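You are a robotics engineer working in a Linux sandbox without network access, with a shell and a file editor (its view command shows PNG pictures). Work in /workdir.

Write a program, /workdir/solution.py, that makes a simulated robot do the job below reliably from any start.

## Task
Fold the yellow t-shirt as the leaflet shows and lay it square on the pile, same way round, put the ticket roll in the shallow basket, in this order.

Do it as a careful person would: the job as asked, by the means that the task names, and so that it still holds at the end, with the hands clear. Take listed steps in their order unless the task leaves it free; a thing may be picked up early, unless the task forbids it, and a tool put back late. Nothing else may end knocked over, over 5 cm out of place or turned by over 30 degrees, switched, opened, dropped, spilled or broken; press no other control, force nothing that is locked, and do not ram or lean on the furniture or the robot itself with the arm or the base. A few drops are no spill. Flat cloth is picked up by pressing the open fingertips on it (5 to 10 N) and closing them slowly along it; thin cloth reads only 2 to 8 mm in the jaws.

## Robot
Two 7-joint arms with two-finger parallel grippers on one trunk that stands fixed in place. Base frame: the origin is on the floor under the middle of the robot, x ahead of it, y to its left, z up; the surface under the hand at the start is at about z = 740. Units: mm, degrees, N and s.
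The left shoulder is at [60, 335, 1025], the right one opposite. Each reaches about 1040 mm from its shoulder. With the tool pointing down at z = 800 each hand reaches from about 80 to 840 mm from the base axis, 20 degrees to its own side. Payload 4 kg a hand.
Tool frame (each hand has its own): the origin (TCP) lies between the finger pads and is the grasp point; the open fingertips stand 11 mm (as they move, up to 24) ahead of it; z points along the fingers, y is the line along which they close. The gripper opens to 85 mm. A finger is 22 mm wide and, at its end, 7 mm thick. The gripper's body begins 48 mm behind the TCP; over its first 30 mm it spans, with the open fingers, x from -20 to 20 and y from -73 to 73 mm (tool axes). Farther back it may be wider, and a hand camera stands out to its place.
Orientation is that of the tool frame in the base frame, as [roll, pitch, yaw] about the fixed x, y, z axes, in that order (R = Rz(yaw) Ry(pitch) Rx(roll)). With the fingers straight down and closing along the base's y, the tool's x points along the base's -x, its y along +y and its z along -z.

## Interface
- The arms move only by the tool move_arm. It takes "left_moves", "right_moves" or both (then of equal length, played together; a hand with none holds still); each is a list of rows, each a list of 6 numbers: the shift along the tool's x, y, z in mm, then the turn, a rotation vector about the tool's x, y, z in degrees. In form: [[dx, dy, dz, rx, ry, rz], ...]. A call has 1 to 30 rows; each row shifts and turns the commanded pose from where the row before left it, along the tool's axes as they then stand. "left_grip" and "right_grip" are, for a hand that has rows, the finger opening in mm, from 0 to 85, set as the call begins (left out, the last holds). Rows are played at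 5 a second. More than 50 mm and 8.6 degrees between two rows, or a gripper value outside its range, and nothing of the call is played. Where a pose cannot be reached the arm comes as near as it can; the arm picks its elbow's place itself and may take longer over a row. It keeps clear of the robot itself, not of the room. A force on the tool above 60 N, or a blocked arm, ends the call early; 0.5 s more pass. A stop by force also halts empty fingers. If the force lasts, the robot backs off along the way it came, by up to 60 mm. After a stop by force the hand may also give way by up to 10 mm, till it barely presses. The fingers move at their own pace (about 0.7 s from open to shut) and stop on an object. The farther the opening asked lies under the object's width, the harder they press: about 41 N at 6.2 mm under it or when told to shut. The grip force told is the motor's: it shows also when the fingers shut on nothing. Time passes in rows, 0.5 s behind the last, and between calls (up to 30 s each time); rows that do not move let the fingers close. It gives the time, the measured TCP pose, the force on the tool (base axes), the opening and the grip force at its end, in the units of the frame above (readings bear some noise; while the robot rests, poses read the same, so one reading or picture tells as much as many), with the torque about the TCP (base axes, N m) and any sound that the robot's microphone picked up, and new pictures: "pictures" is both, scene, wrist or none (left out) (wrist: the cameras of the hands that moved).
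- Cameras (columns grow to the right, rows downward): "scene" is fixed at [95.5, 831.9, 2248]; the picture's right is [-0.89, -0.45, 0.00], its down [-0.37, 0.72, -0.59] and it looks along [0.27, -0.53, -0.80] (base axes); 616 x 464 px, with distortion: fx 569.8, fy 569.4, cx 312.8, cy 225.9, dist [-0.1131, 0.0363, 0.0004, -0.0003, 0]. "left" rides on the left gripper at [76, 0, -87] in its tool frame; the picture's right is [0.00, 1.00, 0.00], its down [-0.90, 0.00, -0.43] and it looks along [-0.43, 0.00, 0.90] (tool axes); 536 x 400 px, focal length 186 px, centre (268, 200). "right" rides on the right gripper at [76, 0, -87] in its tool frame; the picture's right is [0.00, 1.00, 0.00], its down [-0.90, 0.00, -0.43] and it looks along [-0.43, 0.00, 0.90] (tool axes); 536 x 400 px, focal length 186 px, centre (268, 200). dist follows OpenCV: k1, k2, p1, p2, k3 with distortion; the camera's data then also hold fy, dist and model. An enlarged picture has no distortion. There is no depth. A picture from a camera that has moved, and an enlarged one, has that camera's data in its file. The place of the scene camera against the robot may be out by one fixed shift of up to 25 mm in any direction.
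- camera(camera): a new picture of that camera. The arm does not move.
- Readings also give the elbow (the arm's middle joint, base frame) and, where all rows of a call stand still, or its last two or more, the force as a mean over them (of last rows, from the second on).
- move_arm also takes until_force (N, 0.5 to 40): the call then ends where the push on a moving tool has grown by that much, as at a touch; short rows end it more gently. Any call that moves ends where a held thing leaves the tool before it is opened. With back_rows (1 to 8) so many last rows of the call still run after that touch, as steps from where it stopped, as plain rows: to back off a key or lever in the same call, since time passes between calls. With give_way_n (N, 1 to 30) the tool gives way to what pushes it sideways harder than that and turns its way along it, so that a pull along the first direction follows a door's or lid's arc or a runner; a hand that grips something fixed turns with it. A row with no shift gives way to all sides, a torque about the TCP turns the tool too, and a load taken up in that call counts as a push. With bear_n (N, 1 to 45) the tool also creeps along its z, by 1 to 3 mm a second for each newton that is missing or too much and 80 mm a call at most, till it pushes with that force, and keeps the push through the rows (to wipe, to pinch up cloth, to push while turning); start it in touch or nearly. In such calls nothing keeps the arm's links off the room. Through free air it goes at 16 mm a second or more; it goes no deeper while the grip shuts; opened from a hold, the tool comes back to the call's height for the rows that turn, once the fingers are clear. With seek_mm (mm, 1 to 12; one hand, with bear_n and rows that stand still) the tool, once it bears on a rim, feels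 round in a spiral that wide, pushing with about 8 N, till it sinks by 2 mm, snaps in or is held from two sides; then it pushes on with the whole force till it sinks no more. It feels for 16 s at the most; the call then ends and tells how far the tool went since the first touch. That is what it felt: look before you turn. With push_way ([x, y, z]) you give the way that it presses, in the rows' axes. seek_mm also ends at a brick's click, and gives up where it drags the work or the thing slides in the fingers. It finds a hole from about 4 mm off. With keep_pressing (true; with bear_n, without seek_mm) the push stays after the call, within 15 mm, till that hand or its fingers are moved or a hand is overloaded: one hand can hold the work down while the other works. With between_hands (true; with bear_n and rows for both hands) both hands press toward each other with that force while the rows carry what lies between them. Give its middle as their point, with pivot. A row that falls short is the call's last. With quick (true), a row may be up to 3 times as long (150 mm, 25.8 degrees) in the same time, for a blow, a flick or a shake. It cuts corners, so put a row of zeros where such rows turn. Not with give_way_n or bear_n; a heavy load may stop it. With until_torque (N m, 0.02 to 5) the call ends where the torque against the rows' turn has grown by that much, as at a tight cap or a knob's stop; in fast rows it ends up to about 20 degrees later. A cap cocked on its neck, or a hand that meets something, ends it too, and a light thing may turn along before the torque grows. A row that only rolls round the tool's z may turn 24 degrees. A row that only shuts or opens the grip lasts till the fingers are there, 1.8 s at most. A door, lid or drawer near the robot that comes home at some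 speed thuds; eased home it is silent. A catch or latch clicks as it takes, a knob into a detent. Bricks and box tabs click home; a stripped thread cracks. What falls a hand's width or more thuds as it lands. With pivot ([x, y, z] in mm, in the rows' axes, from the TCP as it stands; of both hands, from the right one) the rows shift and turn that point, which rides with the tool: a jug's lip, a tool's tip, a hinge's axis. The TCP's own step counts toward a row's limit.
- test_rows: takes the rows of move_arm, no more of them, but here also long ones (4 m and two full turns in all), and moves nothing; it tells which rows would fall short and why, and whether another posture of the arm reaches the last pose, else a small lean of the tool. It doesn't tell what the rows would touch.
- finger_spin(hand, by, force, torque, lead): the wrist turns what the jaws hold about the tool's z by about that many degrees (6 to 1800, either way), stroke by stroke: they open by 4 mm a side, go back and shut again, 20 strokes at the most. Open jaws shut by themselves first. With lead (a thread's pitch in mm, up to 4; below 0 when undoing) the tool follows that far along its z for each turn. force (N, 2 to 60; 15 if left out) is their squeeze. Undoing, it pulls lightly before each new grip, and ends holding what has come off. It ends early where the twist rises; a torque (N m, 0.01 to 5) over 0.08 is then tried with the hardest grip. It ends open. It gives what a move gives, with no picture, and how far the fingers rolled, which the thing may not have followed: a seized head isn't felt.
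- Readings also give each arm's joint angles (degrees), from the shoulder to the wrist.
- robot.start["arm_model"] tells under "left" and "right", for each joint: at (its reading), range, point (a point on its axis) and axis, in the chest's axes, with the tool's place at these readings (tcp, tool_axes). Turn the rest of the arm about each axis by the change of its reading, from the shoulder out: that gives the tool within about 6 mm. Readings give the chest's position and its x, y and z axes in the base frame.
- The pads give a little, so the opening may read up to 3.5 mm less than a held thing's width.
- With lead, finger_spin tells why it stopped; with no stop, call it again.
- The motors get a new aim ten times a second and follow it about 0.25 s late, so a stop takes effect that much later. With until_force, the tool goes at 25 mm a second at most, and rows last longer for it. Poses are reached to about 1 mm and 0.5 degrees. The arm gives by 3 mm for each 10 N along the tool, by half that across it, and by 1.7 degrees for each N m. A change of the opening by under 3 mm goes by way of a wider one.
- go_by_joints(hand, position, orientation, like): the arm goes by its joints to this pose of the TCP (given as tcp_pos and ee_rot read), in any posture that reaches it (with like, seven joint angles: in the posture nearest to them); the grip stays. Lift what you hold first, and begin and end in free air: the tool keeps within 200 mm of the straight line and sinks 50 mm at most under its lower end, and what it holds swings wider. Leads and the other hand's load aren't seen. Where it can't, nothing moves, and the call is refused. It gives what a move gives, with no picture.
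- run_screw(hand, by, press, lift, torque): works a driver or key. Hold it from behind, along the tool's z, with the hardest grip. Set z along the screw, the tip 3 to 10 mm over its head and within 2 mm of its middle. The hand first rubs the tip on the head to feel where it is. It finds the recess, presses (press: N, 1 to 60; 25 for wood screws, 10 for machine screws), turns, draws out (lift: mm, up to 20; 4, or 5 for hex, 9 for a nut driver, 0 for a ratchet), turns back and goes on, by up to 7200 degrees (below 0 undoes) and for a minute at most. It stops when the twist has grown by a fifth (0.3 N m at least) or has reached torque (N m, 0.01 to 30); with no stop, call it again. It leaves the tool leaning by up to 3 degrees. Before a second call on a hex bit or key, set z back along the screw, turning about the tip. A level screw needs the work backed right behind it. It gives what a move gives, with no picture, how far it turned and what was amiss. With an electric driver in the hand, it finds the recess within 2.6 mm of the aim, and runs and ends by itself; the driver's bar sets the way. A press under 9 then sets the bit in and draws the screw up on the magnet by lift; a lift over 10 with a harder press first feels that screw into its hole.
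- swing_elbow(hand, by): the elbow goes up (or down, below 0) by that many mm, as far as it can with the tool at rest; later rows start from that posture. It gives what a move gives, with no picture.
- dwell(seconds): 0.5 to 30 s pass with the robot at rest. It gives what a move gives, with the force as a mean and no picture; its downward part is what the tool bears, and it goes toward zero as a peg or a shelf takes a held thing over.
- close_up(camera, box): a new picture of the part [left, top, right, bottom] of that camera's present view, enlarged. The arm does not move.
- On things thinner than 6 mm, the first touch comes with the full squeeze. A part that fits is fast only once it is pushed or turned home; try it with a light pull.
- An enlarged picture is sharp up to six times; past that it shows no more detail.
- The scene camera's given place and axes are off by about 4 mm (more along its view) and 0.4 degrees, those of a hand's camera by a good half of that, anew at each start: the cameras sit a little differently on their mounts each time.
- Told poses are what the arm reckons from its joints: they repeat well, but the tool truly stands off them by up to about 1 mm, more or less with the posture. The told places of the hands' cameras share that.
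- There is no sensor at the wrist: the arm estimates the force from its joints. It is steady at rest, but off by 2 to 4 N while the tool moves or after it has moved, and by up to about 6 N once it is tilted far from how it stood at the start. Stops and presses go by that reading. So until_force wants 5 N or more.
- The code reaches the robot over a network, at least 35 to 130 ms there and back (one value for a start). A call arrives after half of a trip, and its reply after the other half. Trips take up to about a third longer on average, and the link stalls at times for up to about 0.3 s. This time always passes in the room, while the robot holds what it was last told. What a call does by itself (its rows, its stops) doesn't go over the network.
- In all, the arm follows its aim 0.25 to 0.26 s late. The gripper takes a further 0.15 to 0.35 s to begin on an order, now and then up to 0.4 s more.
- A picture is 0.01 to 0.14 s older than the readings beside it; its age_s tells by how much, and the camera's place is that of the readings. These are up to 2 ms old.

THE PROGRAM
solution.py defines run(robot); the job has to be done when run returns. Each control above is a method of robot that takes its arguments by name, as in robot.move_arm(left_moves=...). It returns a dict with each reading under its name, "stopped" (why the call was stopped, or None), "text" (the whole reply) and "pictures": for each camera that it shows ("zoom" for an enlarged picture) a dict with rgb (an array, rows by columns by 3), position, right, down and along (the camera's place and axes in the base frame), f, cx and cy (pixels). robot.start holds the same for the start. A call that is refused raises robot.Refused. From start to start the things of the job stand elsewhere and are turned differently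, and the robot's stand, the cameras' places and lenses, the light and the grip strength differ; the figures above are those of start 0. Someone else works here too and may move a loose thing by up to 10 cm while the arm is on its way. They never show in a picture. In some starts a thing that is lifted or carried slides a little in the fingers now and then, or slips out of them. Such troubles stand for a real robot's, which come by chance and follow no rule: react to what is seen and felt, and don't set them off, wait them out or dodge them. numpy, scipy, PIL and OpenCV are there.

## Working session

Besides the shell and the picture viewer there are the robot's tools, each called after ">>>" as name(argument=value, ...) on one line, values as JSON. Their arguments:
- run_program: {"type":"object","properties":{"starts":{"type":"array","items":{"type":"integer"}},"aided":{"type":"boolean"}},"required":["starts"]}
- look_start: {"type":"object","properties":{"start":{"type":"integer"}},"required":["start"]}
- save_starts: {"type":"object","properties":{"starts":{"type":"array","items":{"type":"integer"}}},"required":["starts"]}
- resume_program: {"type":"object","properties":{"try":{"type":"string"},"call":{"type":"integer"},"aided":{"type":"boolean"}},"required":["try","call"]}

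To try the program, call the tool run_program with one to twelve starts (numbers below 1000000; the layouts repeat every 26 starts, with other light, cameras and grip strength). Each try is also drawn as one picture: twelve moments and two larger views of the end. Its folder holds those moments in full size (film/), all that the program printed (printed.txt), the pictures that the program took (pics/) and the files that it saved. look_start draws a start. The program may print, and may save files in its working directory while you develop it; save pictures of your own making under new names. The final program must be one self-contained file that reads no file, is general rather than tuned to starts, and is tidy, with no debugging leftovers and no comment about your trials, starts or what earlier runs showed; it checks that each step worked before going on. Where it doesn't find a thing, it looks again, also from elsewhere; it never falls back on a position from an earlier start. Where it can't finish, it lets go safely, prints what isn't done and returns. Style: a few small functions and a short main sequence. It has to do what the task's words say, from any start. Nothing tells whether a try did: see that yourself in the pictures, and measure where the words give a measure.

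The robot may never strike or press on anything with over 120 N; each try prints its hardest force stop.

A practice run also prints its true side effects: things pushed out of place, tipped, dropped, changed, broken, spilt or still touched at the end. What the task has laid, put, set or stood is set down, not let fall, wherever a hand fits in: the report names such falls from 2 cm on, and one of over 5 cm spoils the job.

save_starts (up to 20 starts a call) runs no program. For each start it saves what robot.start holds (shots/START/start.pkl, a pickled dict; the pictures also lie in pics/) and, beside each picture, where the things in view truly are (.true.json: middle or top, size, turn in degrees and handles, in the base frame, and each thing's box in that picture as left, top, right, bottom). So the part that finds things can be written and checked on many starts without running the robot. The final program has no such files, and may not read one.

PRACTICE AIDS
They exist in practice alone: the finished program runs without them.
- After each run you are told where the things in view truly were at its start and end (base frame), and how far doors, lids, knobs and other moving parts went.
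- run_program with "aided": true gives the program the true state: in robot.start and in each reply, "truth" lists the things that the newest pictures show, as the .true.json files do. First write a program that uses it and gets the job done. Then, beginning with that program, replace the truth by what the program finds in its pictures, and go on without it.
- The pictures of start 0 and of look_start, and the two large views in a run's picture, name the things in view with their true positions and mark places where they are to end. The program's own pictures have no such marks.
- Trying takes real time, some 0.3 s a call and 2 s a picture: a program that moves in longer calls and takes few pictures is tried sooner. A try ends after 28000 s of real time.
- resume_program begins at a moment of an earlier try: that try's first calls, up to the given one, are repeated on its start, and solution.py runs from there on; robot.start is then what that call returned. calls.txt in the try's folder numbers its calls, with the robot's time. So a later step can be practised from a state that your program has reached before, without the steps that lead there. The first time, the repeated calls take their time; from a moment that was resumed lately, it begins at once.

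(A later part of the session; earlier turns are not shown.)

>>> resume_program(try="011_start19", call=66, aided=true)

```text
start 19: the program ran to its end; ended at 217 s after 56 calls; force stops 0; side effects: prize tee is still touched; picture: runs/017_start19/film.png
truly, at the start (base frame, mm): yellow t-shirt middle [490.0, 457.0, 782.0], its own corners (two of the hem, then the upper outer ends) [[466.0, 426.0, 746.0], [486.0, 482.0, 745.0], [480.0, 544.0, 745.0], [528.0, 398.0, 745.0]], the middle of its top edge [488.0, 502.0, 796.0], 18% lying open; ticket roll middle [748.0, -164.0, 755.0], turned -102.0 degrees; shallow basket middle [481.0, 459.0, 770.0], turned -99.0 degrees; raffle lollipop carton middle [780.0, 525.0, 890.0], turned -92.0 degrees; raffle lollipop carton middle [780.0, 525.0, 790.0], turned -88.0 degrees; folded yellow t-shirt middle [464.0, -292.0, 771.0], turned -113.0 degrees; folded yellow t-shirt middle [473.0, -287.0, 750.0], turned -116.0 degrees
truly, at the end (base frame, mm): yellow t-shirt middle [434.0, -278.0, 798.0], its own corners (two of the hem, then the upper outer ends) [[529.0, -253.0, 785.0], [485.0, -345.0, 786.0], [445.0, -349.0, 806.0], [511.0, -215.0, 803.0]], the middle of its top edge [527.0, -333.0, 783.0], 25% lying open; ticket roll middle [748.0, -164.0, 755.0], turned -102.0 degrees; shirt basket top [481.0, 459.0, 744.0], turned -99.0 degrees; folded yellow t-shirt middle [464.0, -292.0, 771.0], turned -113.0 degrees; folded yellow t-shirt middle [473.0, -287.0, 750.0], turned -116.0 degrees
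ying(arms, stop, turn=turned - facing, leans=dict(left=(30, -8), right=(30, 8))) for stop in lay], step=32)
          ^^^^^^^^^^^^^^^^^^^^^^^^^^^^^^^^^^^^^^^^^^^^^^^^^^^^^^^^^^^^^^^^^^^^^^^^^^^^^^^^^^^^^^^^^^^^^^^^^^^^^^^^^^^^^^^^^
  File "solution.py", line 620, in carry
    raise Mishap("the cloth slipped or the hands were stopped")
<run_path>.Mishap: the cloth slipped or the hands were stopped
```

```bash
cd /workdir; V=1 python3 dev/ex.py '017' 6 'n*.png' 300; ./lg 017_start19 5 70 130 | grep -E 'swing|##|!!' ; grep -B1 '^## n' runs/017_start19/log.txt | cut -c1-150 | tail -12
```

```text
12 [71|146.3] swing>carry l[672 158 776][14 3 39] F[-1 -2 1] w2.4 r[338 84 784][79 3 18] F[0 1 1] w2.7 
## n019_side area 111548.0 print 0.0 {'fit': ((5.693),([285.2,15.4,15.6])),'crease': ([98. ,100.3,102.8])}
## fold_side [285.2 15.4 15.6] -1 84.8110344989764 [83. -188.8 409.7 -137.4]
24 [174|168.5] swing>carry l[376 4 783][-80 3 -18]  w2.7 r[684 83 777][15 18 -9] F[1 1 2] w3.1 
## n031_box area 79536.0 print 0.0 {'box': (([489.2,76.4,11.8]),([445.5,200.7])),'fill': (0.8893978312071211)}
38 [273|188.6] swing>carry l[414 147 875][12 24 -3] F[0 -2 -1] w3.7 r[435 5 876][27 33 9] F[0 2 2] w3.7 
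## slid [-4.6 -1. ] pull 0.7910883436774725
41 [303|190.8] swing>carry l[319 124 797][11 12 3] F[-1 -2 0] w3.7 r[334 -16 796][26 27 9] F[0 1 3] w3.7 
## n048_box area 37684.0 print 0.0 {'box': (([367.5,48.8,12.5]),([214.2,201.4])),'fill': (0.8731668345743253)}
56 [617|217.1] lay_on_pile>carry l[393 -181 822][68 35 -14] F[1 0 -1] w6.8 r[340 -327 823][-112 0 12] F[0 -1 1] w6.8 !! left hand 
17 [94|153.4] experiment>fold_sides>look l[ 421  238 1114][0 9 0] F[ 1 -2  1] w85.3 r[ 420 -102 1115][0 9 0] F[0 1 1] w85.3  
## n019_side area 111548.0 print 0.0 {'fit': (np.float32(5.693), array([285.2,  15.4,  15.6])), 'crease': array([ 98. , 100.3, 102.8])}
--
29 [197|175.1] fold_sides>inspect>look l[ 421  238 1114][0 9 0] F[-1 -1 -2] w85.3 r[ 420 -103 1114][0 9 0] F[0 1 0] w85.3  
## n031_box area 79536.0 print 0.0 {'box': (array([489.2,  76.4,  11.8]), array([445.5, 200.7])), 'fill': np.float64(0.8893978312071211)}
--
   truth [[334, 82, 784], [280, -13, 745], [360, -24, 750], [312, 131, 751]] [284.0, 8.0, 742.0] 0.26 804.0
## n048_box area 37684.0 print 0.0 {'box': (array([367.5,  48.8,  12.5]), array([214.2, 201.4])), 'fill': np.float64(0.8731668345743253)}
```

View /workdir/pics/m.png

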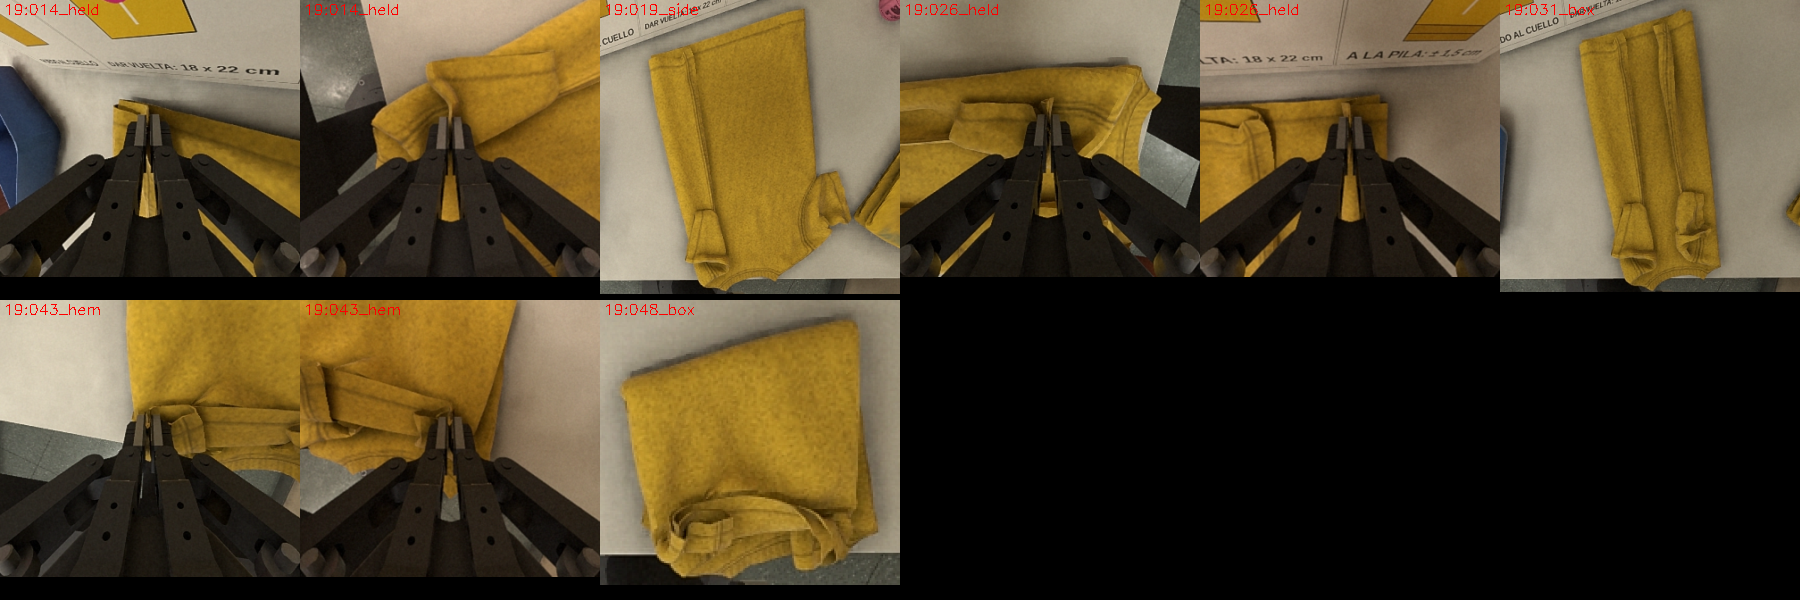

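```bash
cd /workdir && wc -l src/*.py && cat src/10_head.py src/20_arms.py
```

```text
   59 src/10_head.py
  174 src/20_arms.py
  155 src/30_plan.py
   76 src/40_shirt.py
   99 src/50_site.py
  214 src/60_spread.py
  131 src/70_fold.py
   58 src/80_roll.py
   12 src/90_main.py
   71 src/99_dev.py
 1049 total
"""Fold the yellow t-shirt as the leaflet shows, lay it on the pile, then put the ticket roll in the basket.

Lengths are in mm and angles in degrees. Pictures are redrawn as plans of the table, seen from above.
"""
from contextlib import suppress
from itertools import combinations, permutations
from types import SimpleNamespace

import cv2
import numpy as np
from scipy.ndimage import maximum_filter1d
from scipy.spatial.distance import cdist
from scipy.spatial.transform import Rotation

TABLE = 740.0
HANDS = ("left", "right")
SIDE = {"left": 1, "right": -1}
OTHER = {"left": "right", "right": "left"}


class Trouble(Exception):
    """The job cannot go on."""


class Mishap(Trouble):
    """A step went wrong; the shirt has to be spread out again."""


class OutOfReach(Mishap):
    def __init__(self, hand):
        super().__init__(f"a place is out of the {hand} hand's reach")
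        self.hand = hand


def unit(vector):
    return np.asarray(vector, float) / max(np.linalg.norm(vector), 1e-9)


def heading(angle):
    return np.array([np.cos(np.radians(angle)), np.sin(np.radians(angle))])


def angle_of(vector):
    return np.degrees(np.arctan2(vector[1], vector[0]))


def wrap(angle, period=360):
    return (angle + period / 2) % period - period / 2


def to_table(frame, points):
    """Table coordinates of points given as (along, across) in a frame (x, y, angle)."""
    return frame[:2] + np.asarray(points, float) @ [heading(frame[2]), heading(frame[2] + 90)]


def to_frame(frame, points):
    return (np.asarray(points, float) - frame[:2]) @ np.transpose([heading(frame[2]), heading(frame[2] + 90)])


# ---------------------------------------------------------------- the arms
# A pose is (x, y, z, yaw, lean x, lean y): the shut fingertips, with z counted from the table,
# the way the camera side faces, and how far the fingers lean from straight down toward x and y.

SHOULDER = {hand: np.array([60, 335 * SIDE[hand], 1025 - TABLE]) for hand in HANDS}
UPPER_ARM, FOREARM, WRIST_TO_TIP, TCP_TO_TIP = 421, 314, 334, 24
LEANS = np.array([(x, y) for x in range(-66, 67, 3) for y in range(-66, 67, 3) if x * x + y * y < 67 ** 2], float)
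GIRTH = np.array([22, 50, 55, 48, 48, 48, 30, 38, 45, 45, 45, 52, 50, 50, 50])

HAND_SHAPE = np.array([(x * thick, y * wide, -back) for x in (-1, 1) for y in (-1, 0, 1) for back, thick, wide in
                       [(0, 11, 25), (20, 11, 30), (40, 14, 38), (55, 20, 54), (90, 20, 70), (105, 38, 45)]]
                      + [(x, y, -100) for x in (60, 96) for y in (-25, 25)])
OVER_TABLE = np.where(HAND_SHAPE[:, 2] < -30, 12, -50)


def rotation(poses):
    poses = np.asarray(poses, float)
    zero = 0 * poses[..., 3]
    lean = Rotation.from_rotvec(np.stack([poses[..., 5], -poses[..., 4], zero], -1), degrees=True)
    return lean * Rotation.from_euler("xyz", np.stack([zero + 180, zero, poses[..., 3]], -1), degrees=True)


def arm_shape(hand, poses):
    """For each pose, whether the arm reaches it with its elbow up, and points along the arm (see GIRTH)."""
    axes = rotation(poses).as_matrix()
    tip, side, along, shoulder = poses[:, :3], axes[..., 0], axes[..., 2], SHOULDER[hand]
    wrist = tip - WRIST_TO_TIP * along
    span = np.linalg.norm(wrist - shoulder, axis=1, keepdims=True)
    out = (wrist - shoulder) / span
    up = ([0, 0, 1] - out * out[:, 2:]) / np.sqrt(1.0001 - out[:, 2:] ** 2)
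    ahead = (span ** 2 + UPPER_ARM ** 2 - FOREARM ** 2) / (2 * span)
    elbow = shoulder + ahead * out + np.sqrt(np.maximum(UPPER_ARM ** 2 - ahead ** 2, 0)) * up
    forearm = (wrist - elbow) / FOREARM
    bend = np.sum(forearm * along, 1)
    twist = np.sum(forearm * side, 1) / np.sqrt(1.0001 - np.minimum(bend ** 2, 1))
    reached = ((span[:, 0] > 305) & (span[:, 0] < 708) & (bend > -0.28) & (twist > -0.85) & (out[:, 2] < 0.93)
               & (wrist[:, 0] > 185) & (abs(poses[:, 3] - angle_of(out.T)) < 165) & (abs(poses[:, 3]) <= 150))
    points = ([tip - back * along for back in (15, 70, 130, 200, 270, WRIST_TO_TIP)]
              + [tip - 115 * along + 75 * side, tip - 185 * along + 55 * side]
              + [wrist + part * (elbow - wrist) for part in (0.25, 0.5, 0.75, 1)]
              + [elbow + part * (shoulder - elbow) for part in (0.2, 0.4, 0.6)])
    return reached, np.stack(points, 1)


def too_low(poses, relief):
    """By how much the hand would have to rise from each pose to clear the things on the table."""
    points = poses[:, None, :3] + HAND_SHAPE @ rotation(poses).inv().as_matrix()
    return np.maximum(np.maximum(sample(relief, points[..., :2]), OVER_TABLE) - points[..., 2], 0).max(1)


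def options(hand, tip, yaw, lean=(0, 0), swivel=0, level=False, relief=None):
    """Reachable poses at a point, the nearest to the wished yaw and lean first, with their cost and arm points.

    Level poses keep both fingertips at one height, as a pinch needs, and may face either way round.
    """
    turns = np.arange(-swivel, swivel + 1, 15)
    if level:
        rows = [(facing + turn, *tilt * heading(facing + turn), 0.6 * abs(turn) + 0.05 * abs(facing))
                for facing in wrap(yaw, 180) + np.array([-180, 0, 180]) for turn in turns for tilt in range(-54, 55, 3)]
    else:
        rows = np.vstack([np.c_[np.full(len(LEANS), yaw + turn), LEANS, np.full(len(LEANS), abs(turn))] for turn in turns])
    poses = np.c_[np.tile(tip, (len(rows), 1)), np.array(rows)[:, :3]]
    cost = np.array(rows)[:, 3] + np.linalg.norm(poses[:, 4:] - lean, axis=1)
    if relief is not None:
        cost += 8 * too_low(poses, relief)
    reached, points = arm_shape(hand, poses)
    order = np.flatnonzero(reached)[np.argsort(cost[reached], kind="stable")]
    if not len(order):
        raise OutOfReach(hand)
    order = order[np.unique(np.geomspace(1, len(order), 130).astype(int)) - 1]
    return poses[order], cost[order], points[order]


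def choose(choices):
    """One pose for each hand out of its options: the best that keep the arms clear of each other."""
    if len(choices) == 1:
        return {hand: poses[0] for hand, (poses, _, _) in choices.items()}
    (poses_l, cost_l, points_l), (poses_r, cost_r, points_r) = choices["left"], choices["right"]
    gaps = cdist(points_l.reshape(-1, 3), points_r.reshape(-1, 3)).reshape(len(poses_l), len(GIRTH), len(poses_r), -1)
    gap = (gaps - GIRTH - GIRTH[:, None, None]).min((1, 3))
    left, right = np.unravel_index(np.argmin(cost_l[:, None] + cost_r + 3 * np.maximum(35 - gap, 0)), gap.shape)
    return {"left": poses_l[left], "right": poses_r[right]}


def pose_at(hand, tip, yaw, **wishes):
    return choose({hand: options(hand, tip, yaw, **wishes)})


def shifted(poses, x=0, y=0, z=0):
    return {hand: pose + [x, y, z, 0, 0, 0] for hand, pose in poses.items()}


def raised(poses, by):
    """The poses higher up and a little nearer to the robot, so that they stay within reach."""
    return shifted(poses, x=-0.2 * by, z=by)


class Arms:
    """Moves the hands through poses and takes pictures with their cameras."""

    def __init__(self, robot):
        self.robot, self.reply = robot, robot.start
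        self.pose = {hand: self.measured(hand) for hand in HANDS}
        self.relief = np.full(GRID.shape[:2], -50.0)
        self.opening = {hand: self.width(hand) for hand in HANDS}

    def measured(self, hand):
        turn = Rotation.from_euler("xyz", self.reply[hand + "_ee_rot"], degrees=True)
        along = turn.apply([0, 0, 1])
        tip = np.array(self.reply[hand + "_tcp_pos"]) + TCP_TO_TIP * along - [0, 0, TABLE]
        pose = np.array([*tip, 0, *unit(along[:2]) * np.degrees(np.arccos(np.clip(-along[2], -1, 1)))])
        yaw = -angle_of((rotation(pose).inv() * turn).apply([1, 0, 0]))
        wound = angle_of(tip - SHOULDER[hand]) - SIDE[hand] * self.reply[hand + "_joint angles"][6]
        pose[3] = wound + wrap(yaw - wound)
        return pose

    def width(self, hand):
        return self.reply[hand + "_grip_width"]

    def push(self, hand):
        return self.reply[hand + "_ft_force"][2]

    def move(self, *stops, step=45, opening=None, **settings):
        """Go in straight lines through the stops, each {hand: pose}, rising over things in the way. False if the hands did not get there."""
        path = {hand: [self.pose[hand]] for hand in HANDS if any(hand in stop for stop in stops)}
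        for stop in stops:
            change = {hand: stop.get(hand, poses[-1]) - poses[-1] for hand, poses in path.items()}
            count = max(int(max(np.linalg.norm(c[:3]) / step, np.linalg.norm(c[3:]) / 7.4)) + 1 for c in change.values())
            for hand, poses in path.items():
                poses += [poses[-1] + change[hand] * (i + 1) / count for i in range(count)]
        path = {hand: np.array(poses) for hand, poses in path.items()}
        for poses in path.values():
            DEV.lifted = max(DEV.lifted, too_low(poses[1:], self.relief).max())  # DEV
            poses[1:, 2] += too_low(poses[1:], self.relief)
        rows = {hand: self.rows(poses) for hand, poses in path.items()}
        if opening is not None:
            self.opening.update({hand: opening for hand in path})
            settings.update({hand + "_grip": float(opening) for hand in path})
        for first in range(0, max(map(len, rows.values()), default=0), 30):
            self.reply = self.robot.move_arm(**{f"{hand}_moves": rows[hand][first:first + 30] for hand in rows}, **settings)
            self.pose.update({hand: poses[:first + 31][-1] for hand, poses in path.items()})
            if self.reply["stopped"] or any(abs(self.measured(hand) - self.pose[hand]).max() > 12 for hand in path) \
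                    or "out of reach" in self.reply["text"]:
                self.pose.update({hand: self.measured(hand) for hand in path})
                return False
        return True

    @staticmethod
    def rows(poses):
        turns = rotation(poses)
        steps = np.diff(poses[:, :3] - turns.apply([0, 0, TCP_TO_TIP]), axis=0)
        return np.c_[turns[:-1].inv().apply(steps), (turns[:-1].inv() * turns[1:]).as_rotvec(degrees=True)].tolist()

    def grip(self, hands, width, rows=2):
        """Set the opening; a tilted hand rises as it opens, so that its lower finger does not dig in."""
        rise = {hand: 0.1 + max(width - self.width(hand), 0) / 2 * abs(rotation(self.pose[hand]).as_matrix()[2, 1]) for hand in hands}
        creep = [{hand: self.pose[hand] + [0, 0, rise[hand] * (i + 1) / rows, 0, 0, 0] for hand in hands} for i in range(rows)]
        return self.move(*creep, opening=width)

    def picture(self, hand, region=None):
        """A picture from a hand's camera, enlarged to the given points of the table if there are any."""
        if region is None:
            return self.robot.camera(camera=hand)["pictures"][hand]
        first = self.robot.start["pictures"][hand]
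        began = Rotation.from_euler("xyz", self.robot.start[hand + "_ee_rot"], degrees=True)
        turn = rotation(self.pose[hand])
        in_tool = turn.inv().apply(np.c_[region, np.zeros(len(region))] - self.pose[hand][:3]) + [0, 0, TCP_TO_TIP]
        rays = began.apply(in_tool) + self.robot.start[hand + "_tcp_pos"] - first["position"]
        pixels = rays @ np.transpose([first["right"], first["down"]]) / np.maximum(rays @ first["along"], 1)[:, None]
        pixels = np.clip(pixels * first["f"] + [first["cx"], first["cy"]], 0, [first["rgb"].shape[1], 228])
        box = [int(value) for value in (*pixels.min(0), *pixels.max(0))]
        return self.robot.close_up(camera=hand, box=box)["pictures"]["zoom"]
```

```bash
cd /workdir && cat src/30_plan.py src/40_shirt.py
```

```text
# ---------------------------------------------------------------- plans of the table

CELL = 2.0
ORIGIN = np.array([150.0, -1000.0])
GRID = ORIGIN + CELL * np.stack(np.meshgrid(np.arange(450), np.arange(1000)), -1)
FINGERS_IN_VIEW = 0.13


def project(picture, points, lowest):
    """Pixel columns and rows of points; -1 for those behind the camera or too low in the picture."""
    axes = np.transpose([picture["right"], picture["down"], picture["along"]])
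    x, y, depth = np.moveaxis((points - picture["position"]) @ axes, -1, 0)
    seen = (depth > 1) & (y < lowest * depth)
    scale = picture["f"] / np.maximum(depth, 1)
    return np.where(seen, [x * scale + picture["cx"] - 0.5, y * scale + picture["cy"] - 0.5], -1).astype(np.float32)


def plan(picture, height, lowest=FINGERS_IN_VIEW):
    """The picture redrawn on the level plane at this height over the table, sorted by colour."""
    points = np.dstack([GRID, np.full(GRID.shape[:2], TABLE + height)])
    smooth = cv2.GaussianBlur(np.ascontiguousarray(picture["rgb"]), (0, 0), 0.7)
    columns, rows = project(picture, points, lowest)
    seen = (columns >= 0) & (columns <= smooth.shape[1] - 1) & (rows >= 0) & (rows <= smooth.shape[0] - 1)
    rgb = cv2.remap(smooth, columns, rows, cv2.INTER_LINEAR) * seen[..., None]
    grey = rgb.min(2) > 0.6 * rgb.max(2)
    white = np.percentile(rgb[grey][::7], 75, axis=0) if grey.sum() > 500 else np.full(3, 180)
    red, green, blue = np.moveaxis(rgb * (180 / white).astype(np.float32), -1, 0)
    return SimpleNamespace(
        rgb=rgb, seen=seen, grey=grey,
        yellow=(blue < 0.66 * green - 2) & (green > 0.6 * red) & (red > 0.9 * green),
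        blue=(blue > 1.45 * red + 4) & (blue > 1.2 * green),
        pink=(red > 1.27 * green + 5) & (blue > 0.97 * green) & (green > 0.2 * red))


def cells(points):
    return np.round((np.asarray(points) - ORIGIN) / CELL).astype(np.int32)


def sample(image, points):
    index = np.clip(cells(points), 0, np.array(image.shape[1::-1]) - 1)
    return image[index[..., 1], index[..., 0]]


def draw(polygon):
    return cv2.fillPoly(np.zeros(GRID.shape[:2], np.uint8), [cells(polygon)], 1) > 0


def distance_to(mask):
    return CELL * np.minimum(cv2.distanceTransform((~mask).astype(np.uint8), cv2.DIST_L2, 5), 1e4)


def outside_of(mask):
    """The distance to a mask's rim, negative within it."""
    return distance_to(mask) - distance_to(~mask)


def grow(mask, by):
    return distance_to(mask) <= by if by >= 0 else distance_to(~mask) > -by


def area(mask):
    return np.count_nonzero(mask) * CELL ** 2


def blobs(mask, least):
    """The patches of a mask with their holes filled, largest first."""
    contours, _ = cv2.findContours(mask.astype(np.uint8), cv2.RETR_EXTERNAL, cv2.CHAIN_APPROX_SIMPLE)
    large = [c for c in contours if cv2.contourArea(c) * CELL ** 2 >= least]
    return [draw(ORIGIN + CELL * c[:, 0]) for c in sorted(large, key=cv2.contourArea, reverse=True)]


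def box_round(mask):
    """The smallest rectangle round a mask: its frame, along the longer side, and its size."""
    centre, size, angle = cv2.minAreaRect(GRID[mask].astype(np.float32))
    return SimpleNamespace(frame=np.array([*centre, wrap(angle + 90 * (size[0] < size[1]), 180)]),
                           size=np.array([max(size), min(size)]) + CELL / 2)


def corners_of(box, margin=0):
    return to_table(box.frame, (box.size / 2 + margin) * [[1, 1], [1, -1], [-1, -1], [-1, 1]])


# ---------------------------------------------------------------- the things on the table

BASKET_SIZE, BASKET_HEIGHT, BASKET_FLOOR = np.array([236, 206]), 60, 4
PILE_SIZE, PILE_HEIGHT = np.array([220, 182]), 42
ROLL_WIDTH, ROLL_HEIGHT = 52, 30
LEAFLET_WIDTH, LEAFLET_HEIGHT, LEAFLET_SLOPE = 430, 275, 1.38
ICON_HEIGHT, ICON_PITCH, ICON_TO_FOOT = 68, 133, 44


def find_basket(picture):
    view = plan(picture, BASKET_HEIGHT)
    for blob in blobs(grow(grow(view.blue | view.yellow, 4), -4), 30000):
        if area(blob & view.blue) > 12000:
            box = box_round(grow(grow(blob & view.blue, -2), 2))
            if np.all(abs(box.size - BASKET_SIZE - 15) < 35) and area(blob) > 0.8 * box.size.prod():
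                return SimpleNamespace(frame=box.frame, size=BASKET_SIZE + 4)
    return None


def find_pile(picture):
    """The pile, with its frame pointing from the collar to the fold, as the lollipop's stick does."""
    view = plan(picture, PILE_HEIGHT - 6)
    for blob in blobs(grow(grow(view.yellow, 4), -4), 28000):
        box = box_round(blob)
        if np.all(abs(box.size - PILE_SIZE - 6) < 22) and area(blob & view.pink) > 200:
            printed = grow(blob, -8) & ~view.yellow
            stick = GRID[printed] - GRID[blob & view.pink].mean(0)
            stick = stick[np.linalg.norm(stick, axis=1) > 42].sum(0)
            box.frame[2] += 180 * (stick @ heading(box.frame[2]) <= 0)
            return box
    return None


def find_roll(picture):
    view = plan(picture, ROLL_HEIGHT - 4)
    for blob in blobs(view.pink, 1100):
        box = box_round(blob)
        if 36 < box.size[1] < 64 and box.size[0] < 90 and area(blob & view.pink) > 0.5 * box.size.prod():
            around = grow(blob, 16) & ~grow(blob, 6)
            if view.seen[around].all() and np.mean((view.grey | view.blue)[around]) > 0.5:
                return box
    return None


def find_leaflet(picture):
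    """The frame of the leaflet's foot, pointing into the leaflet, from its lower row of drawings."""
    marks = [GRID[blob].mean(0) for blob in blobs(plan(picture, ICON_HEIGHT).yellow, 1200) if area(blob) < 9000]
    for right, middle, left in combinations(sorted(marks, key=lambda mark: mark[1]), 3):
        if abs(np.linalg.norm(left - right) - 2 * ICON_PITCH) < 20 and np.linalg.norm(left + right - 2 * middle) < 30:
            angle = angle_of(left - right) - 90
            return np.array([*((left + middle + right) / 3 - ICON_TO_FOOT * heading(angle)), angle])
    return None


def find_edge(picture, y):
    """The x of the table's front edge: where the darker floor gives way to the table top."""
    view = plan(picture, 0)
    rows = abs(GRID[:, 0, 1] - y) < 100
    light = np.log(np.median(view.rgb[rows, :, 0], axis=0) + 1.0)
    seen = view.seen[rows].all(0)
    step = (light[4:] - light[:-4]) * (seen[4:] & seen[:-4] & (GRID[0, 4:, 0] < 520))
    edges = np.flatnonzero(step > 0.18)
    return GRID[0, edges[-1], 0] + 2 * CELL if len(edges) else None


def find_lobes(cloth):
    """The ends that stick out of a heap, largest first: the middle of each and the way it points."""
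    core = grow(grow(cloth, -45), 45)
    centre = GRID[cloth].mean(0)
    middles = [GRID[lobe].mean(0) for lobe in blobs(cloth & ~grow(core, 5), 150)]
    return [(middle, angle_of(middle - centre)) for middle in middles] + [(centre, 0.0)]


# ---------------------------------------------------------------- the shirt's shape
# Points of the shirt are (along, across), from the middle of the collar toward the hem.

LENGTH, HALF_BODY = 424, 153
HALF_OUTLINE = np.array([(15, 0), (11, 32), (0, 55), (44, 138), (106, 230), (188, 190), (182, 152), (LENGTH, HALF_BODY)])
MIDDLE = np.array([210.0, 0.0])


def dotted(corners):
    return np.vstack([np.linspace(a, b, int(np.linalg.norm(np.subtract(b, a)) // 12) + 1, endpoint=False)
                      for a, b in zip(corners, corners[1:])])


OUTLINE = dotted(np.vstack([HALF_OUTLINE, HALF_OUTLINE[::-1] * [1, -1]]))
BODY = OUTLINE[(OUTLINE[:, 0] < 45) | (OUTLINE[:, 0] > 200)]


def misfit(seen, frame, points):
    """The mean distance of points of the outline from the rim of the cloth, as far as that can be seen."""
    points = to_table(frame, points)
    return np.where(sample(seen.known, points), np.minimum(abs(sample(seen.outside, points)), 25), 7).mean()


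def fit(seen, frame, points):
    """Shift and turn a frame until these points of the outline lie on the rim. Gives the misfit and the frame."""
    best, pivot = misfit(seen, frame, points), points.mean(0)
    for size in (12, 6, 3, 1.5, 0.7):
        for _ in range(12):
            trials = frame + np.vstack([np.eye(3), -np.eye(3)]) * size * [1, 1, 0.4]
            trials[:, :2] += to_table(frame, pivot) - [to_table(trial, pivot) for trial in trials]
            misfits = [misfit(seen, trial, points) for trial in trials]
            if min(misfits) >= best:
                break
            best, frame = min(misfits), trials[np.argmin(misfits)]
    return best, frame


def rim_of(cloth):
    """Points 4 mm apart round the cloth, anticlockwise."""
    contour = cv2.findContours(cloth.astype(np.uint8), cv2.RETR_EXTERNAL, cv2.CHAIN_APPROX_NONE)[0][0]
    corners = ORIGIN + CELL * cv2.approxPolyDP(contour, 0.9, True)[::-1, 0]
    run = np.r_[0, np.cumsum(np.linalg.norm(np.roll(corners, -1, 0) - corners, axis=1))]
    return np.transpose([np.interp(np.arange(0, run[-1], 4), run[:-1], axis, period=run[-1]) for axis in corners.T])


def straightness(points):
    """The direction of a run of points and how far they stray from a straight line."""
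    direction = angle_of(points[-4:].mean(0) - points[:4].mean(0))
    return direction, to_frame(np.r_[0, 0, direction], points)[:, 1].std()


def find_hem(cloth):
    """The part of the rim most like the hem: two square corners between straight edges, and how much is amiss."""
    rim = rim_of(cloth)
    turn = wrap(angle_of((np.roll(rim, -8, 0) - rim).T) - angle_of((rim - np.roll(rim, 8, 0)).T))
    hems = [SimpleNamespace(amiss=np.inf)]
    for first, last in permutations(np.flatnonzero((turn > 45) & (turn == maximum_filter1d(turn, 9, mode="wrap"))), 2):
        count, path = (last - first) % len(rim), np.roll(rim, -first, 0)
        if 60 < count < 90 and len(rim) > count + 80:
            (down, along, up), strays = np.transpose([straightness(run) for run in (path[-38:-3], path[3:count - 2], path[count + 3:count + 38])])
            skews = wrap(along - down - 90), wrap(up - along - 90)
            amiss = strays.sum() + abs(np.linalg.norm(path[count] - path[0]) - 298) / 6 + (abs(sum(skews)) + max(np.abs(skews))) / 5
            facing = wrap(along - 90 + (skews[1] - skews[0]) / 4)
            frame = np.r_[(path[0] + path[count]) / 2 - LENGTH * heading(facing), facing]
            hems.append(SimpleNamespace(amiss=amiss, frame=frame, corners={1: path[count], -1: path[0]}))
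    DEV.hems = sorted(round(float(hem.amiss), 1) for hem in hems)  # DEV
    return min(hems, key=lambda hem: hem.amiss)


def lies_open(seen):
    """Whether cloth covers nearly all of the shirt's outline, sleeves and shoulders included."""
    outline = draw(to_table(fit(seen, seen.hem.frame, BODY)[1], OUTLINE)) & seen.known
    log("## open", area(outline & (seen.outside > 8)), area(seen.cloth & ~grow(outline, 8) & seen.known))  # DEV
    return area(outline & (seen.outside > 8)) < 7000
```

```bash
cd /workdir && cat src/50_site.py src/60_spread.py
```

```text
# ---------------------------------------------------------------- looking round

VIEW_HEIGHT = 350


def hover(hand, place, height=VIEW_HEIGHT, ahead=0):
    """The pose from which a hand's camera looks down on a place."""
    return pose_at(hand, [place[0] - 65, place[1], height], 0, lean=(ahead, 0))


def search(arms, hand, find, name, near):
    """Look for a thing from over a place, then from elsewhere until it shows."""
    for x, y, ahead in [(0, 0, 6), (60, 0, 25), (0, 220, 10), (0, -220, 10), (60, 220, 30), (60, -220, 30), (0, 400 * SIDE[hand], 10)]:
        arms.move(hover(hand, np.add(near, [x, y]), ahead=ahead))
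        if (found := find(arms.picture(hand))) is not None:
            return found
    raise Trouble(f"the {name} was not found")


def locate(arms, hand, find, name, box):
    """Measure a thing from straight above, following it if it is no longer where it was."""
    for _ in range(4):
        place = box.frame[:2]
        arms.move(hover(hand, place, 290))
        picture = arms.picture(hand, place + [[-170, -170], [-170, 170], [170, 170], [170, -170]])
        found = find(picture)
        box = found or search(arms, hand, find, name, place)
        box.picture = picture
        if found and np.linalg.norm(box.frame[:2] - place) < 40:
            break
    return box


class Site:
    """The table as seen: what stands on it, and the free place where the shirt is spread out."""

    def __init__(self, arms):
        near = {hand: np.array([470, 335 * SIDE[hand]]) for hand in HANDS}
        arms.move({**hover("left", near["left"], ahead=6), **hover("right", near["right"], ahead=6)})
        self.basket = search(arms, "left", find_basket, "basket", near["left"])
        self.pile = locate(arms, "right", find_pile, "pile", search(arms, "right", find_pile, "pile", near["right"]))
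        middle = (self.basket.frame[:2] + self.pile.frame[:2]) / 2
        hand = "left" if middle[1] > 0 else "right"
        self.edge = search(arms, hand, lambda picture: find_edge(picture, middle[1]), "table's edge", middle - [50, 0])
        self.leaflet = search(arms, hand, find_leaflet, "leaflet", middle + [90, 0])
        self.roll = find_roll(arms.picture(hand))
        self.update()

    def update(self):
        taken = to_frame(self.leaflet, GRID)[..., 0] > 0
        taken |= (self.relief() > 0) | (GRID[..., 1] > self.basket.frame[1]) | (GRID[..., 1] < self.pile.frame[1])
        self.room = outside_of(taken)
        self.spread = min(self.placings(range(-90, 100, 6), range(-24, 25, 4)), key=self.crowding)
        self.centre = to_table(self.spread, MIDDLE)

    def relief(self, without=()):
        """A plan of the heights that the hands must stay above."""
        depth, across = np.moveaxis(to_frame(self.leaflet, GRID), -1, 0)
        heights = np.where((depth > 0) & (abs(across) < LEAFLET_WIDTH / 2), np.minimum(LEAFLET_SLOPE * depth, LEAFLET_HEIGHT), -50)
        for thing, height in (self.roll, ROLL_HEIGHT), (self.pile, PILE_HEIGHT), (self.basket, BASKET_HEIGHT):
            if thing and not any(thing is other for other in without):
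                heights[draw(corners_of(thing, 3))] = height + 8
        return heights

    def placings(self, depths, angles):
        return [np.array([self.edge + depth, y, angle]) for depth in depths for angle in angles
                for y in np.arange(self.pile.frame[1] + 220, self.basket.frame[1] - 220, 10)]

    def crowding(self, frame):
        """How badly the shirt would lie in this frame: against things, over the edge or far to one side."""
        outline = to_table(frame, OUTLINE)
        hem = to_table(frame, [(LENGTH, HALF_BODY), (LENGTH, -HALF_BODY)])
        return (np.sum(np.maximum(22 - sample(self.room, outline), 0) ** 2)
                + 8 * np.sum(np.maximum(35 - sample(self.room, hem), 0) ** 2)
                + 0.4 * np.sum(np.maximum(self.edge + 15 - outline[:, 0], 0) ** 2)
                + 6 * frame[2] ** 2 + 2 * abs(frame[1]) + max(abs(frame[1]) - 180, 0) ** 2 + frame[0])

    def look(self, arms):
        """The shirt on the table as the cameras of the free hands see it."""
        hands = [hand for hand in HANDS if not holds(arms, hand)]
        arms.move({hand: hover(hand, self.centre + [0, 170 * SIDE[hand]], ahead=9)[hand] for hand in hands}, opening=85)
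        region = [(x, self.centre[1] + y) for x in (self.edge - 40, self.centre[0] + 260) for y in (-310, 310)]
        return self.read([arms.picture(hand, region) for hand in hands])

    def read(self, pictures):
        views = [plan(picture, 4) for picture in pictures]
        pile = draw(corners_of(self.pile, 16))
        known = (views[0].seen | views[-1].seen) & ~pile & (to_frame(self.leaflet, GRID)[..., 0] < 12)
        cloth = known & np.all([view.yellow | view.pink | ~view.seen for view in views], 0)
        if self.roll:
            cloth &= ~(draw(corners_of(self.roll, 15)) & (views[0].pink | views[-1].pink))
        patches = blobs(grow(grow(grow(cloth, -3), 9), -6), 8000)
        if not patches:
            raise Trouble("the shirt is not on the table")
        cloth = max(patches, key=lambda patch: area(patch & (self.room > 0)))
        return SimpleNamespace(cloth=cloth, hem=find_hem(cloth), outside=outside_of(cloth), known=known & (GRID[..., 0] > self.edge), views=views, pictures=pictures,
                               print_shown=max(area(cloth & view.pink) for view in views))


PINCH_WIDTH, PINCH_HEIGHT, PINCH_FORCE, THINNEST = 36, -2.0, 9.0, 1.0
LAYER, GIVE_PER_NEWTON = 2.0, 0.3
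UPRIGHT, APART = dict.fromkeys(HANDS, (0, 0)), {hand: (0, -8 * SIDE[hand]) for hand in HANDS}


def press(arms, poses, width, lowest):
    """Set the open fingertips down at the poses and adjust their height until they press lightly."""
    if not arms.move(raised(poses, 110), shifted(poses, z=66), shifted(poses, z=22), opening=width):
        raise Mishap("the hands were stopped on their way to the cloth")
    free = {hand: arms.push(hand) for hand in poses}
    arms.move(shifted(poses, z=6), poses)
    for _ in range(5):
        rise = {hand: max(GIVE_PER_NEWTON * (arms.push(hand) - free[hand] - PINCH_FORCE), lowest - arms.pose[hand][2]) for hand in poses}
        if all(-1.2 < change < 2 for change in rise.values()):
            break
        arms.move({hand: arms.pose[hand] + [0, 0, rise[hand], 0, 0, 0] for hand in poses})


def pinch(arms, spots, width=PINCH_WIDTH, layers=2, floor=0, leans=UPRIGHT):
    """Pinch lying cloth at {hand: (point, direction in which the fingers close)}."""
    height = floor + PINCH_HEIGHT + LAYER * (layers - 2)
    poses = choose({hand: options(hand, [*point, height], closing + 90, leans[hand], 30, level=True, relief=arms.relief)
                    for hand, (point, closing) in spots.items()})
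    for pose in poses.values():
        pose[2] += 9 * np.sin(np.radians(np.hypot(*pose[4:])))
    press(arms, poses, width, floor + PINCH_HEIGHT - 2)
    arms.grip(spots, 0)
    if not all(holds(arms, hand) for hand in spots):
        raise Mishap("the fingers did not get hold of the cloth")


def holds(arms, hand):
    return arms.opening[hand] == 0 and arms.width(hand) > THINNEST


def release(arms, hands, away=(0, 0), width=PINCH_WIDTH):
    """Open the fingers and draw them back the way they point, then up."""
    arms.grip(hands, width)
    poses = shifted({hand: arms.pose[hand] - np.r_[rotation(arms.pose[hand]).apply([0, 0, 30]), 0, 0, 0] for hand in hands}, *away)
    arms.move(poses, shifted(poses, z=30), raised(poses, 70))


def carrying(arms, stop, turn=0, leans=APART):
    """Poses for a stop {hand: (x, y, z)}, moved as a whole if a hand does not reach it."""
    for _ in range(25):
        try:
            return choose({hand: options(hand, tip, np.clip(arms.pose[hand][3] + turn, -150, 150), leans[hand], 30)
                           for hand, tip in stop.items()})
        except OutOfReach as error:
            out = (stop[error.hand] - SHOULDER[error.hand]) * [1, 1, 0]
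            stop = {hand: tip + 12 * unit(out) * np.sign(500 - np.linalg.norm(out)) for hand, tip in stop.items()}
    raise Mishap("the cloth cannot be carried there")


def carry(arms, *poses, step=45):
    if not (arms.move(*poses, step=step) and all(holds(arms, hand) for hand in poses[0])):
        raise Mishap("the cloth slipped or the hands were stopped")


def line_of(arms):
    """The line between the hands: its middle, its length and the direction square to it, away from the robot."""
    left, right = arms.pose["left"][:2], arms.pose["right"][:2]
    return (left + right) / 2, np.linalg.norm(left - right), wrap(angle_of(left - right) - 90)


def abreast(middle, height, span, facing):
    return {hand: np.r_[middle + SIDE[hand] * span / 2 * heading(facing + 90), height] for hand in HANDS}


def sweep(arms, frame, path, **how):
    """Carry cloth along a frame with the hands abreast, through a path of (along, height, span)."""
    turn = frame[2] - line_of(arms)[2]
    carry(arms, *[carrying(arms, abreast(to_table(frame, (along, 0)), height, span, frame[2]), turn, **how)
                  for along, height, span in path])


def stand_aside(arms, site, hand):
    arms.move(hover(hand, (site.centre[0], site.centre[1] + 480 * SIDE[hand])), opening=85)


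def lower(arms, site):
    """Set down whatever cloth the hands still hold, in the free middle of the table."""
    for hand in HANDS:
        if holds(arms, hand) and (arms.pose[hand][2] > 70 or arms.pose[hand][0] < site.edge + 15):
            release(arms, [OTHER[hand]])
            stand_aside(arms, site, OTHER[hand])
            with suppress(Mishap):
                trail(arms, site, hand)
    if low := [hand for hand in HANDS if arms.pose[hand][2] <= 70]:
        release(arms, low)


# ---------------------------------------------------------------- spreading the shirt out

HEM_AMISS = 19


def trail(arms, site, hand):
    """Lift the shirt by one hand and lay it out in a line from left to right."""
    shape = [(0, y) for y in range(-210, 211, 30)] + [(x, y) for x in (-50, 50) for y in (-130, 0, 130)]

    def crowding(frame):
        points = to_table(frame, shape)
        room = np.minimum(sample(site.room, points), points[:, 0] - site.edge)
        return np.sum(np.maximum(50 - room, 0) ** 2) + frame[2] ** 2 + 3 * np.linalg.norm(frame[:2] - site.centre)
    line = min(site.placings(range(120, 300, 15), range(-45, 46, 5)), key=crowding)
    end = next(end for end in range(200, -1, -5) if sample(site.room, to_table(line, (0, -end))) > 60 or end == 0)
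    turn = wrap(line[2] + 90 - arms.pose[hand][3], 180)
    lift = [carrying(arms, {hand: np.r_[arms.pose[hand][:2], max(height, arms.pose[hand][2])]}) for height in (250, 520)]
    path = [(end + 200, 480), (end + 200, 420), (130, 125), (14, 24), (0, 15)]
    carry(arms, *lift, *[carrying(arms, {hand: np.r_[to_table(line, (0, back - end)), height]}, turn) for back, height in path])
    release(arms, [hand], away=-10 * heading(line[2] + 90), width=45)


def take_from_basket(arms, site):
    """Lift the shirt by an end that sticks out of the heap, until the basket is empty."""
    stand_aside(arms, site, "right")
    for attempt in range(6):
        site.basket = locate(arms, "left", find_basket, "basket", site.basket)
        site.update()
        heaps = blobs(plan(site.basket.picture, 20).yellow & draw(corners_of(site.basket)), 5000)
        arms.relief = site.relief(without=[site.basket] if heaps else [])
        if not heaps:
            return
        lobes = find_lobes(heaps[0])
        point, outward = lobes[attempt // 2 % len(lobes)]
        point = to_table(site.basket.frame, np.clip(to_frame(site.basket.frame, point), 38 - BASKET_SIZE / 2, BASKET_SIZE / 2 - 38))
        try:
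            pinch(arms, {"left": (point, outward + 90)}, width=45, layers=4, floor=BASKET_FLOOR)
            trail(arms, site, "left")
        except Mishap as mishap:
            log("!! MISHAP", mishap)  # DEV
            lower(arms, site)
    raise Trouble("the shirt could not be lifted out of the basket")


def free_cloth(site, seen, clearance=28):
    points = GRID[seen.cloth & (site.room > clearance) & (GRID[..., 0] > site.edge + 8)]
    if len(points) < 200:
        raise Trouble("no part of the shirt lies free on the table")
    return points


def end_of(points, way, inset=16):
    """Where to pinch the end of the cloth that sticks out farthest this way, and how to close."""
    end = points[np.argmax(points @ heading(way))]
    inward = unit(points[np.linalg.norm(points - end, axis=1) < 30].mean(0) - end)
    return end + inset * inward, angle_of(inward) + 90


def lay_lowest_far(arms, site):
    """Stretch the cloth between the hands and lay it down so that what hung lowest lies flat on the far side."""
    middle, span, facing = line_of(arms)
    carry(arms, carrying(arms, abreast(middle, 130, span - 8, facing)))
    sweep(arms, site.spread, [(300, 400, span - 8), (375, 420, span - 8)])
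    wide = abreast(to_table(site.spread, (375, 0)), 420, 520, site.spread[2])
    arms.move(carrying(arms, wide), step=5, until_force=5)
    span = line_of(arms)[1] - 30
    sweep(arms, site.spread, [(375, 325, span), (130, 85, span), (115, 80, min(span, 270)), (115, 12, min(span, 270))])


def bare_the_hem(arms, site, seen):
    """Take the shirt by its two far ends, then each hand in turn by the end that hung lowest, until the hem shows."""
    points = free_cloth(site, seen)
    longest = max(range(0, 180, 5), key=lambda way: np.ptp(points @ heading(way)))
    pinch(arms, {"left": end_of(points, longest), "right": end_of(points, longest + 180)})
    for hand in ("left", "right", "left", None):
        lay_lowest_far(arms, site)
        release(arms, [hand] if hand else HANDS)
        seen = site.look(arms)
        note("bare", seen, hem=seen.hem)  # DEV
        if seen.hem.amiss < HEM_AMISS:
            lower(arms, site)
            return seen
        if hand:
            pinch(arms, {hand: end_of(free_cloth(site, seen), site.spread[2] + 15 * SIDE[hand])})
    raise Mishap("the hem did not show")


def lay_by_hem(arms, site, hem, face_up):
    """Lay the shirt face down, hem away; if the arms would cross for that, give it a quarter turn toward it."""
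    spots = [(corner - 15 * heading(hem.frame[2]) - 21 * side * heading(hem.frame[2] + 90), hem.frame[2] + 90)
             for side, corner in hem.corners.items()][::-1 if face_up else 1]
    facing = wrap(angle_of(spots[0][0] - spots[1][0]) - 90)
    crossed = abs(facing) > 112
    pinch(arms, dict(zip(HANDS, spots[::-1] if crossed else spots)))
    middle, span, facing = line_of(arms)
    span = min(span, 256)
    carry(arms, carrying(arms, abreast(0.8 * middle + 0.2 * site.centre, 130, span, facing)))
    if crossed:
        frame = np.r_[site.edge + 190, site.centre[1], 85 * np.sign(facing + 1e-6)]
        sweep(arms, frame, [(-150, 440, span), (-150, 300, span), (110, 30, span), (130, 6, span)])
    else:
        frame, edge = site.spread, (site.edge - site.spread[0]) / heading(site.spread[2])[0]
        sweep(arms, frame, [(250, 430, span), (edge - 45, 415, span), (edge - 50, 315 - max(edge, 0), span),
                            (edge + 170, 100, span), (LENGTH - 35, 22, span), (LENGTH - 20, 6, span)])
    release(arms, HANDS, away=8 * heading(frame[2]))


def spread_out(arms, site):
    """Regrasp and lay the shirt until it lies flat and face down, collar toward the robot. Gives what is seen then."""
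    for _ in range(5):
        seen = site.look(arms)
        note("spread", seen, hem=seen.hem)  # DEV
        if seen.hem.amiss > HEM_AMISS:
            lay_by_hem(arms, site, bare_the_hem(arms, site, seen).hem, face_up=False)
            continue
        face_up = seen.print_shown > 1000
        if not face_up and abs(wrap(seen.hem.frame[2] - site.spread[2])) < 25 and lies_open(seen):
            return seen
        lay_by_hem(arms, site, seen.hem, face_up)
    raise Mishap("the shirt does not lie flat")
```

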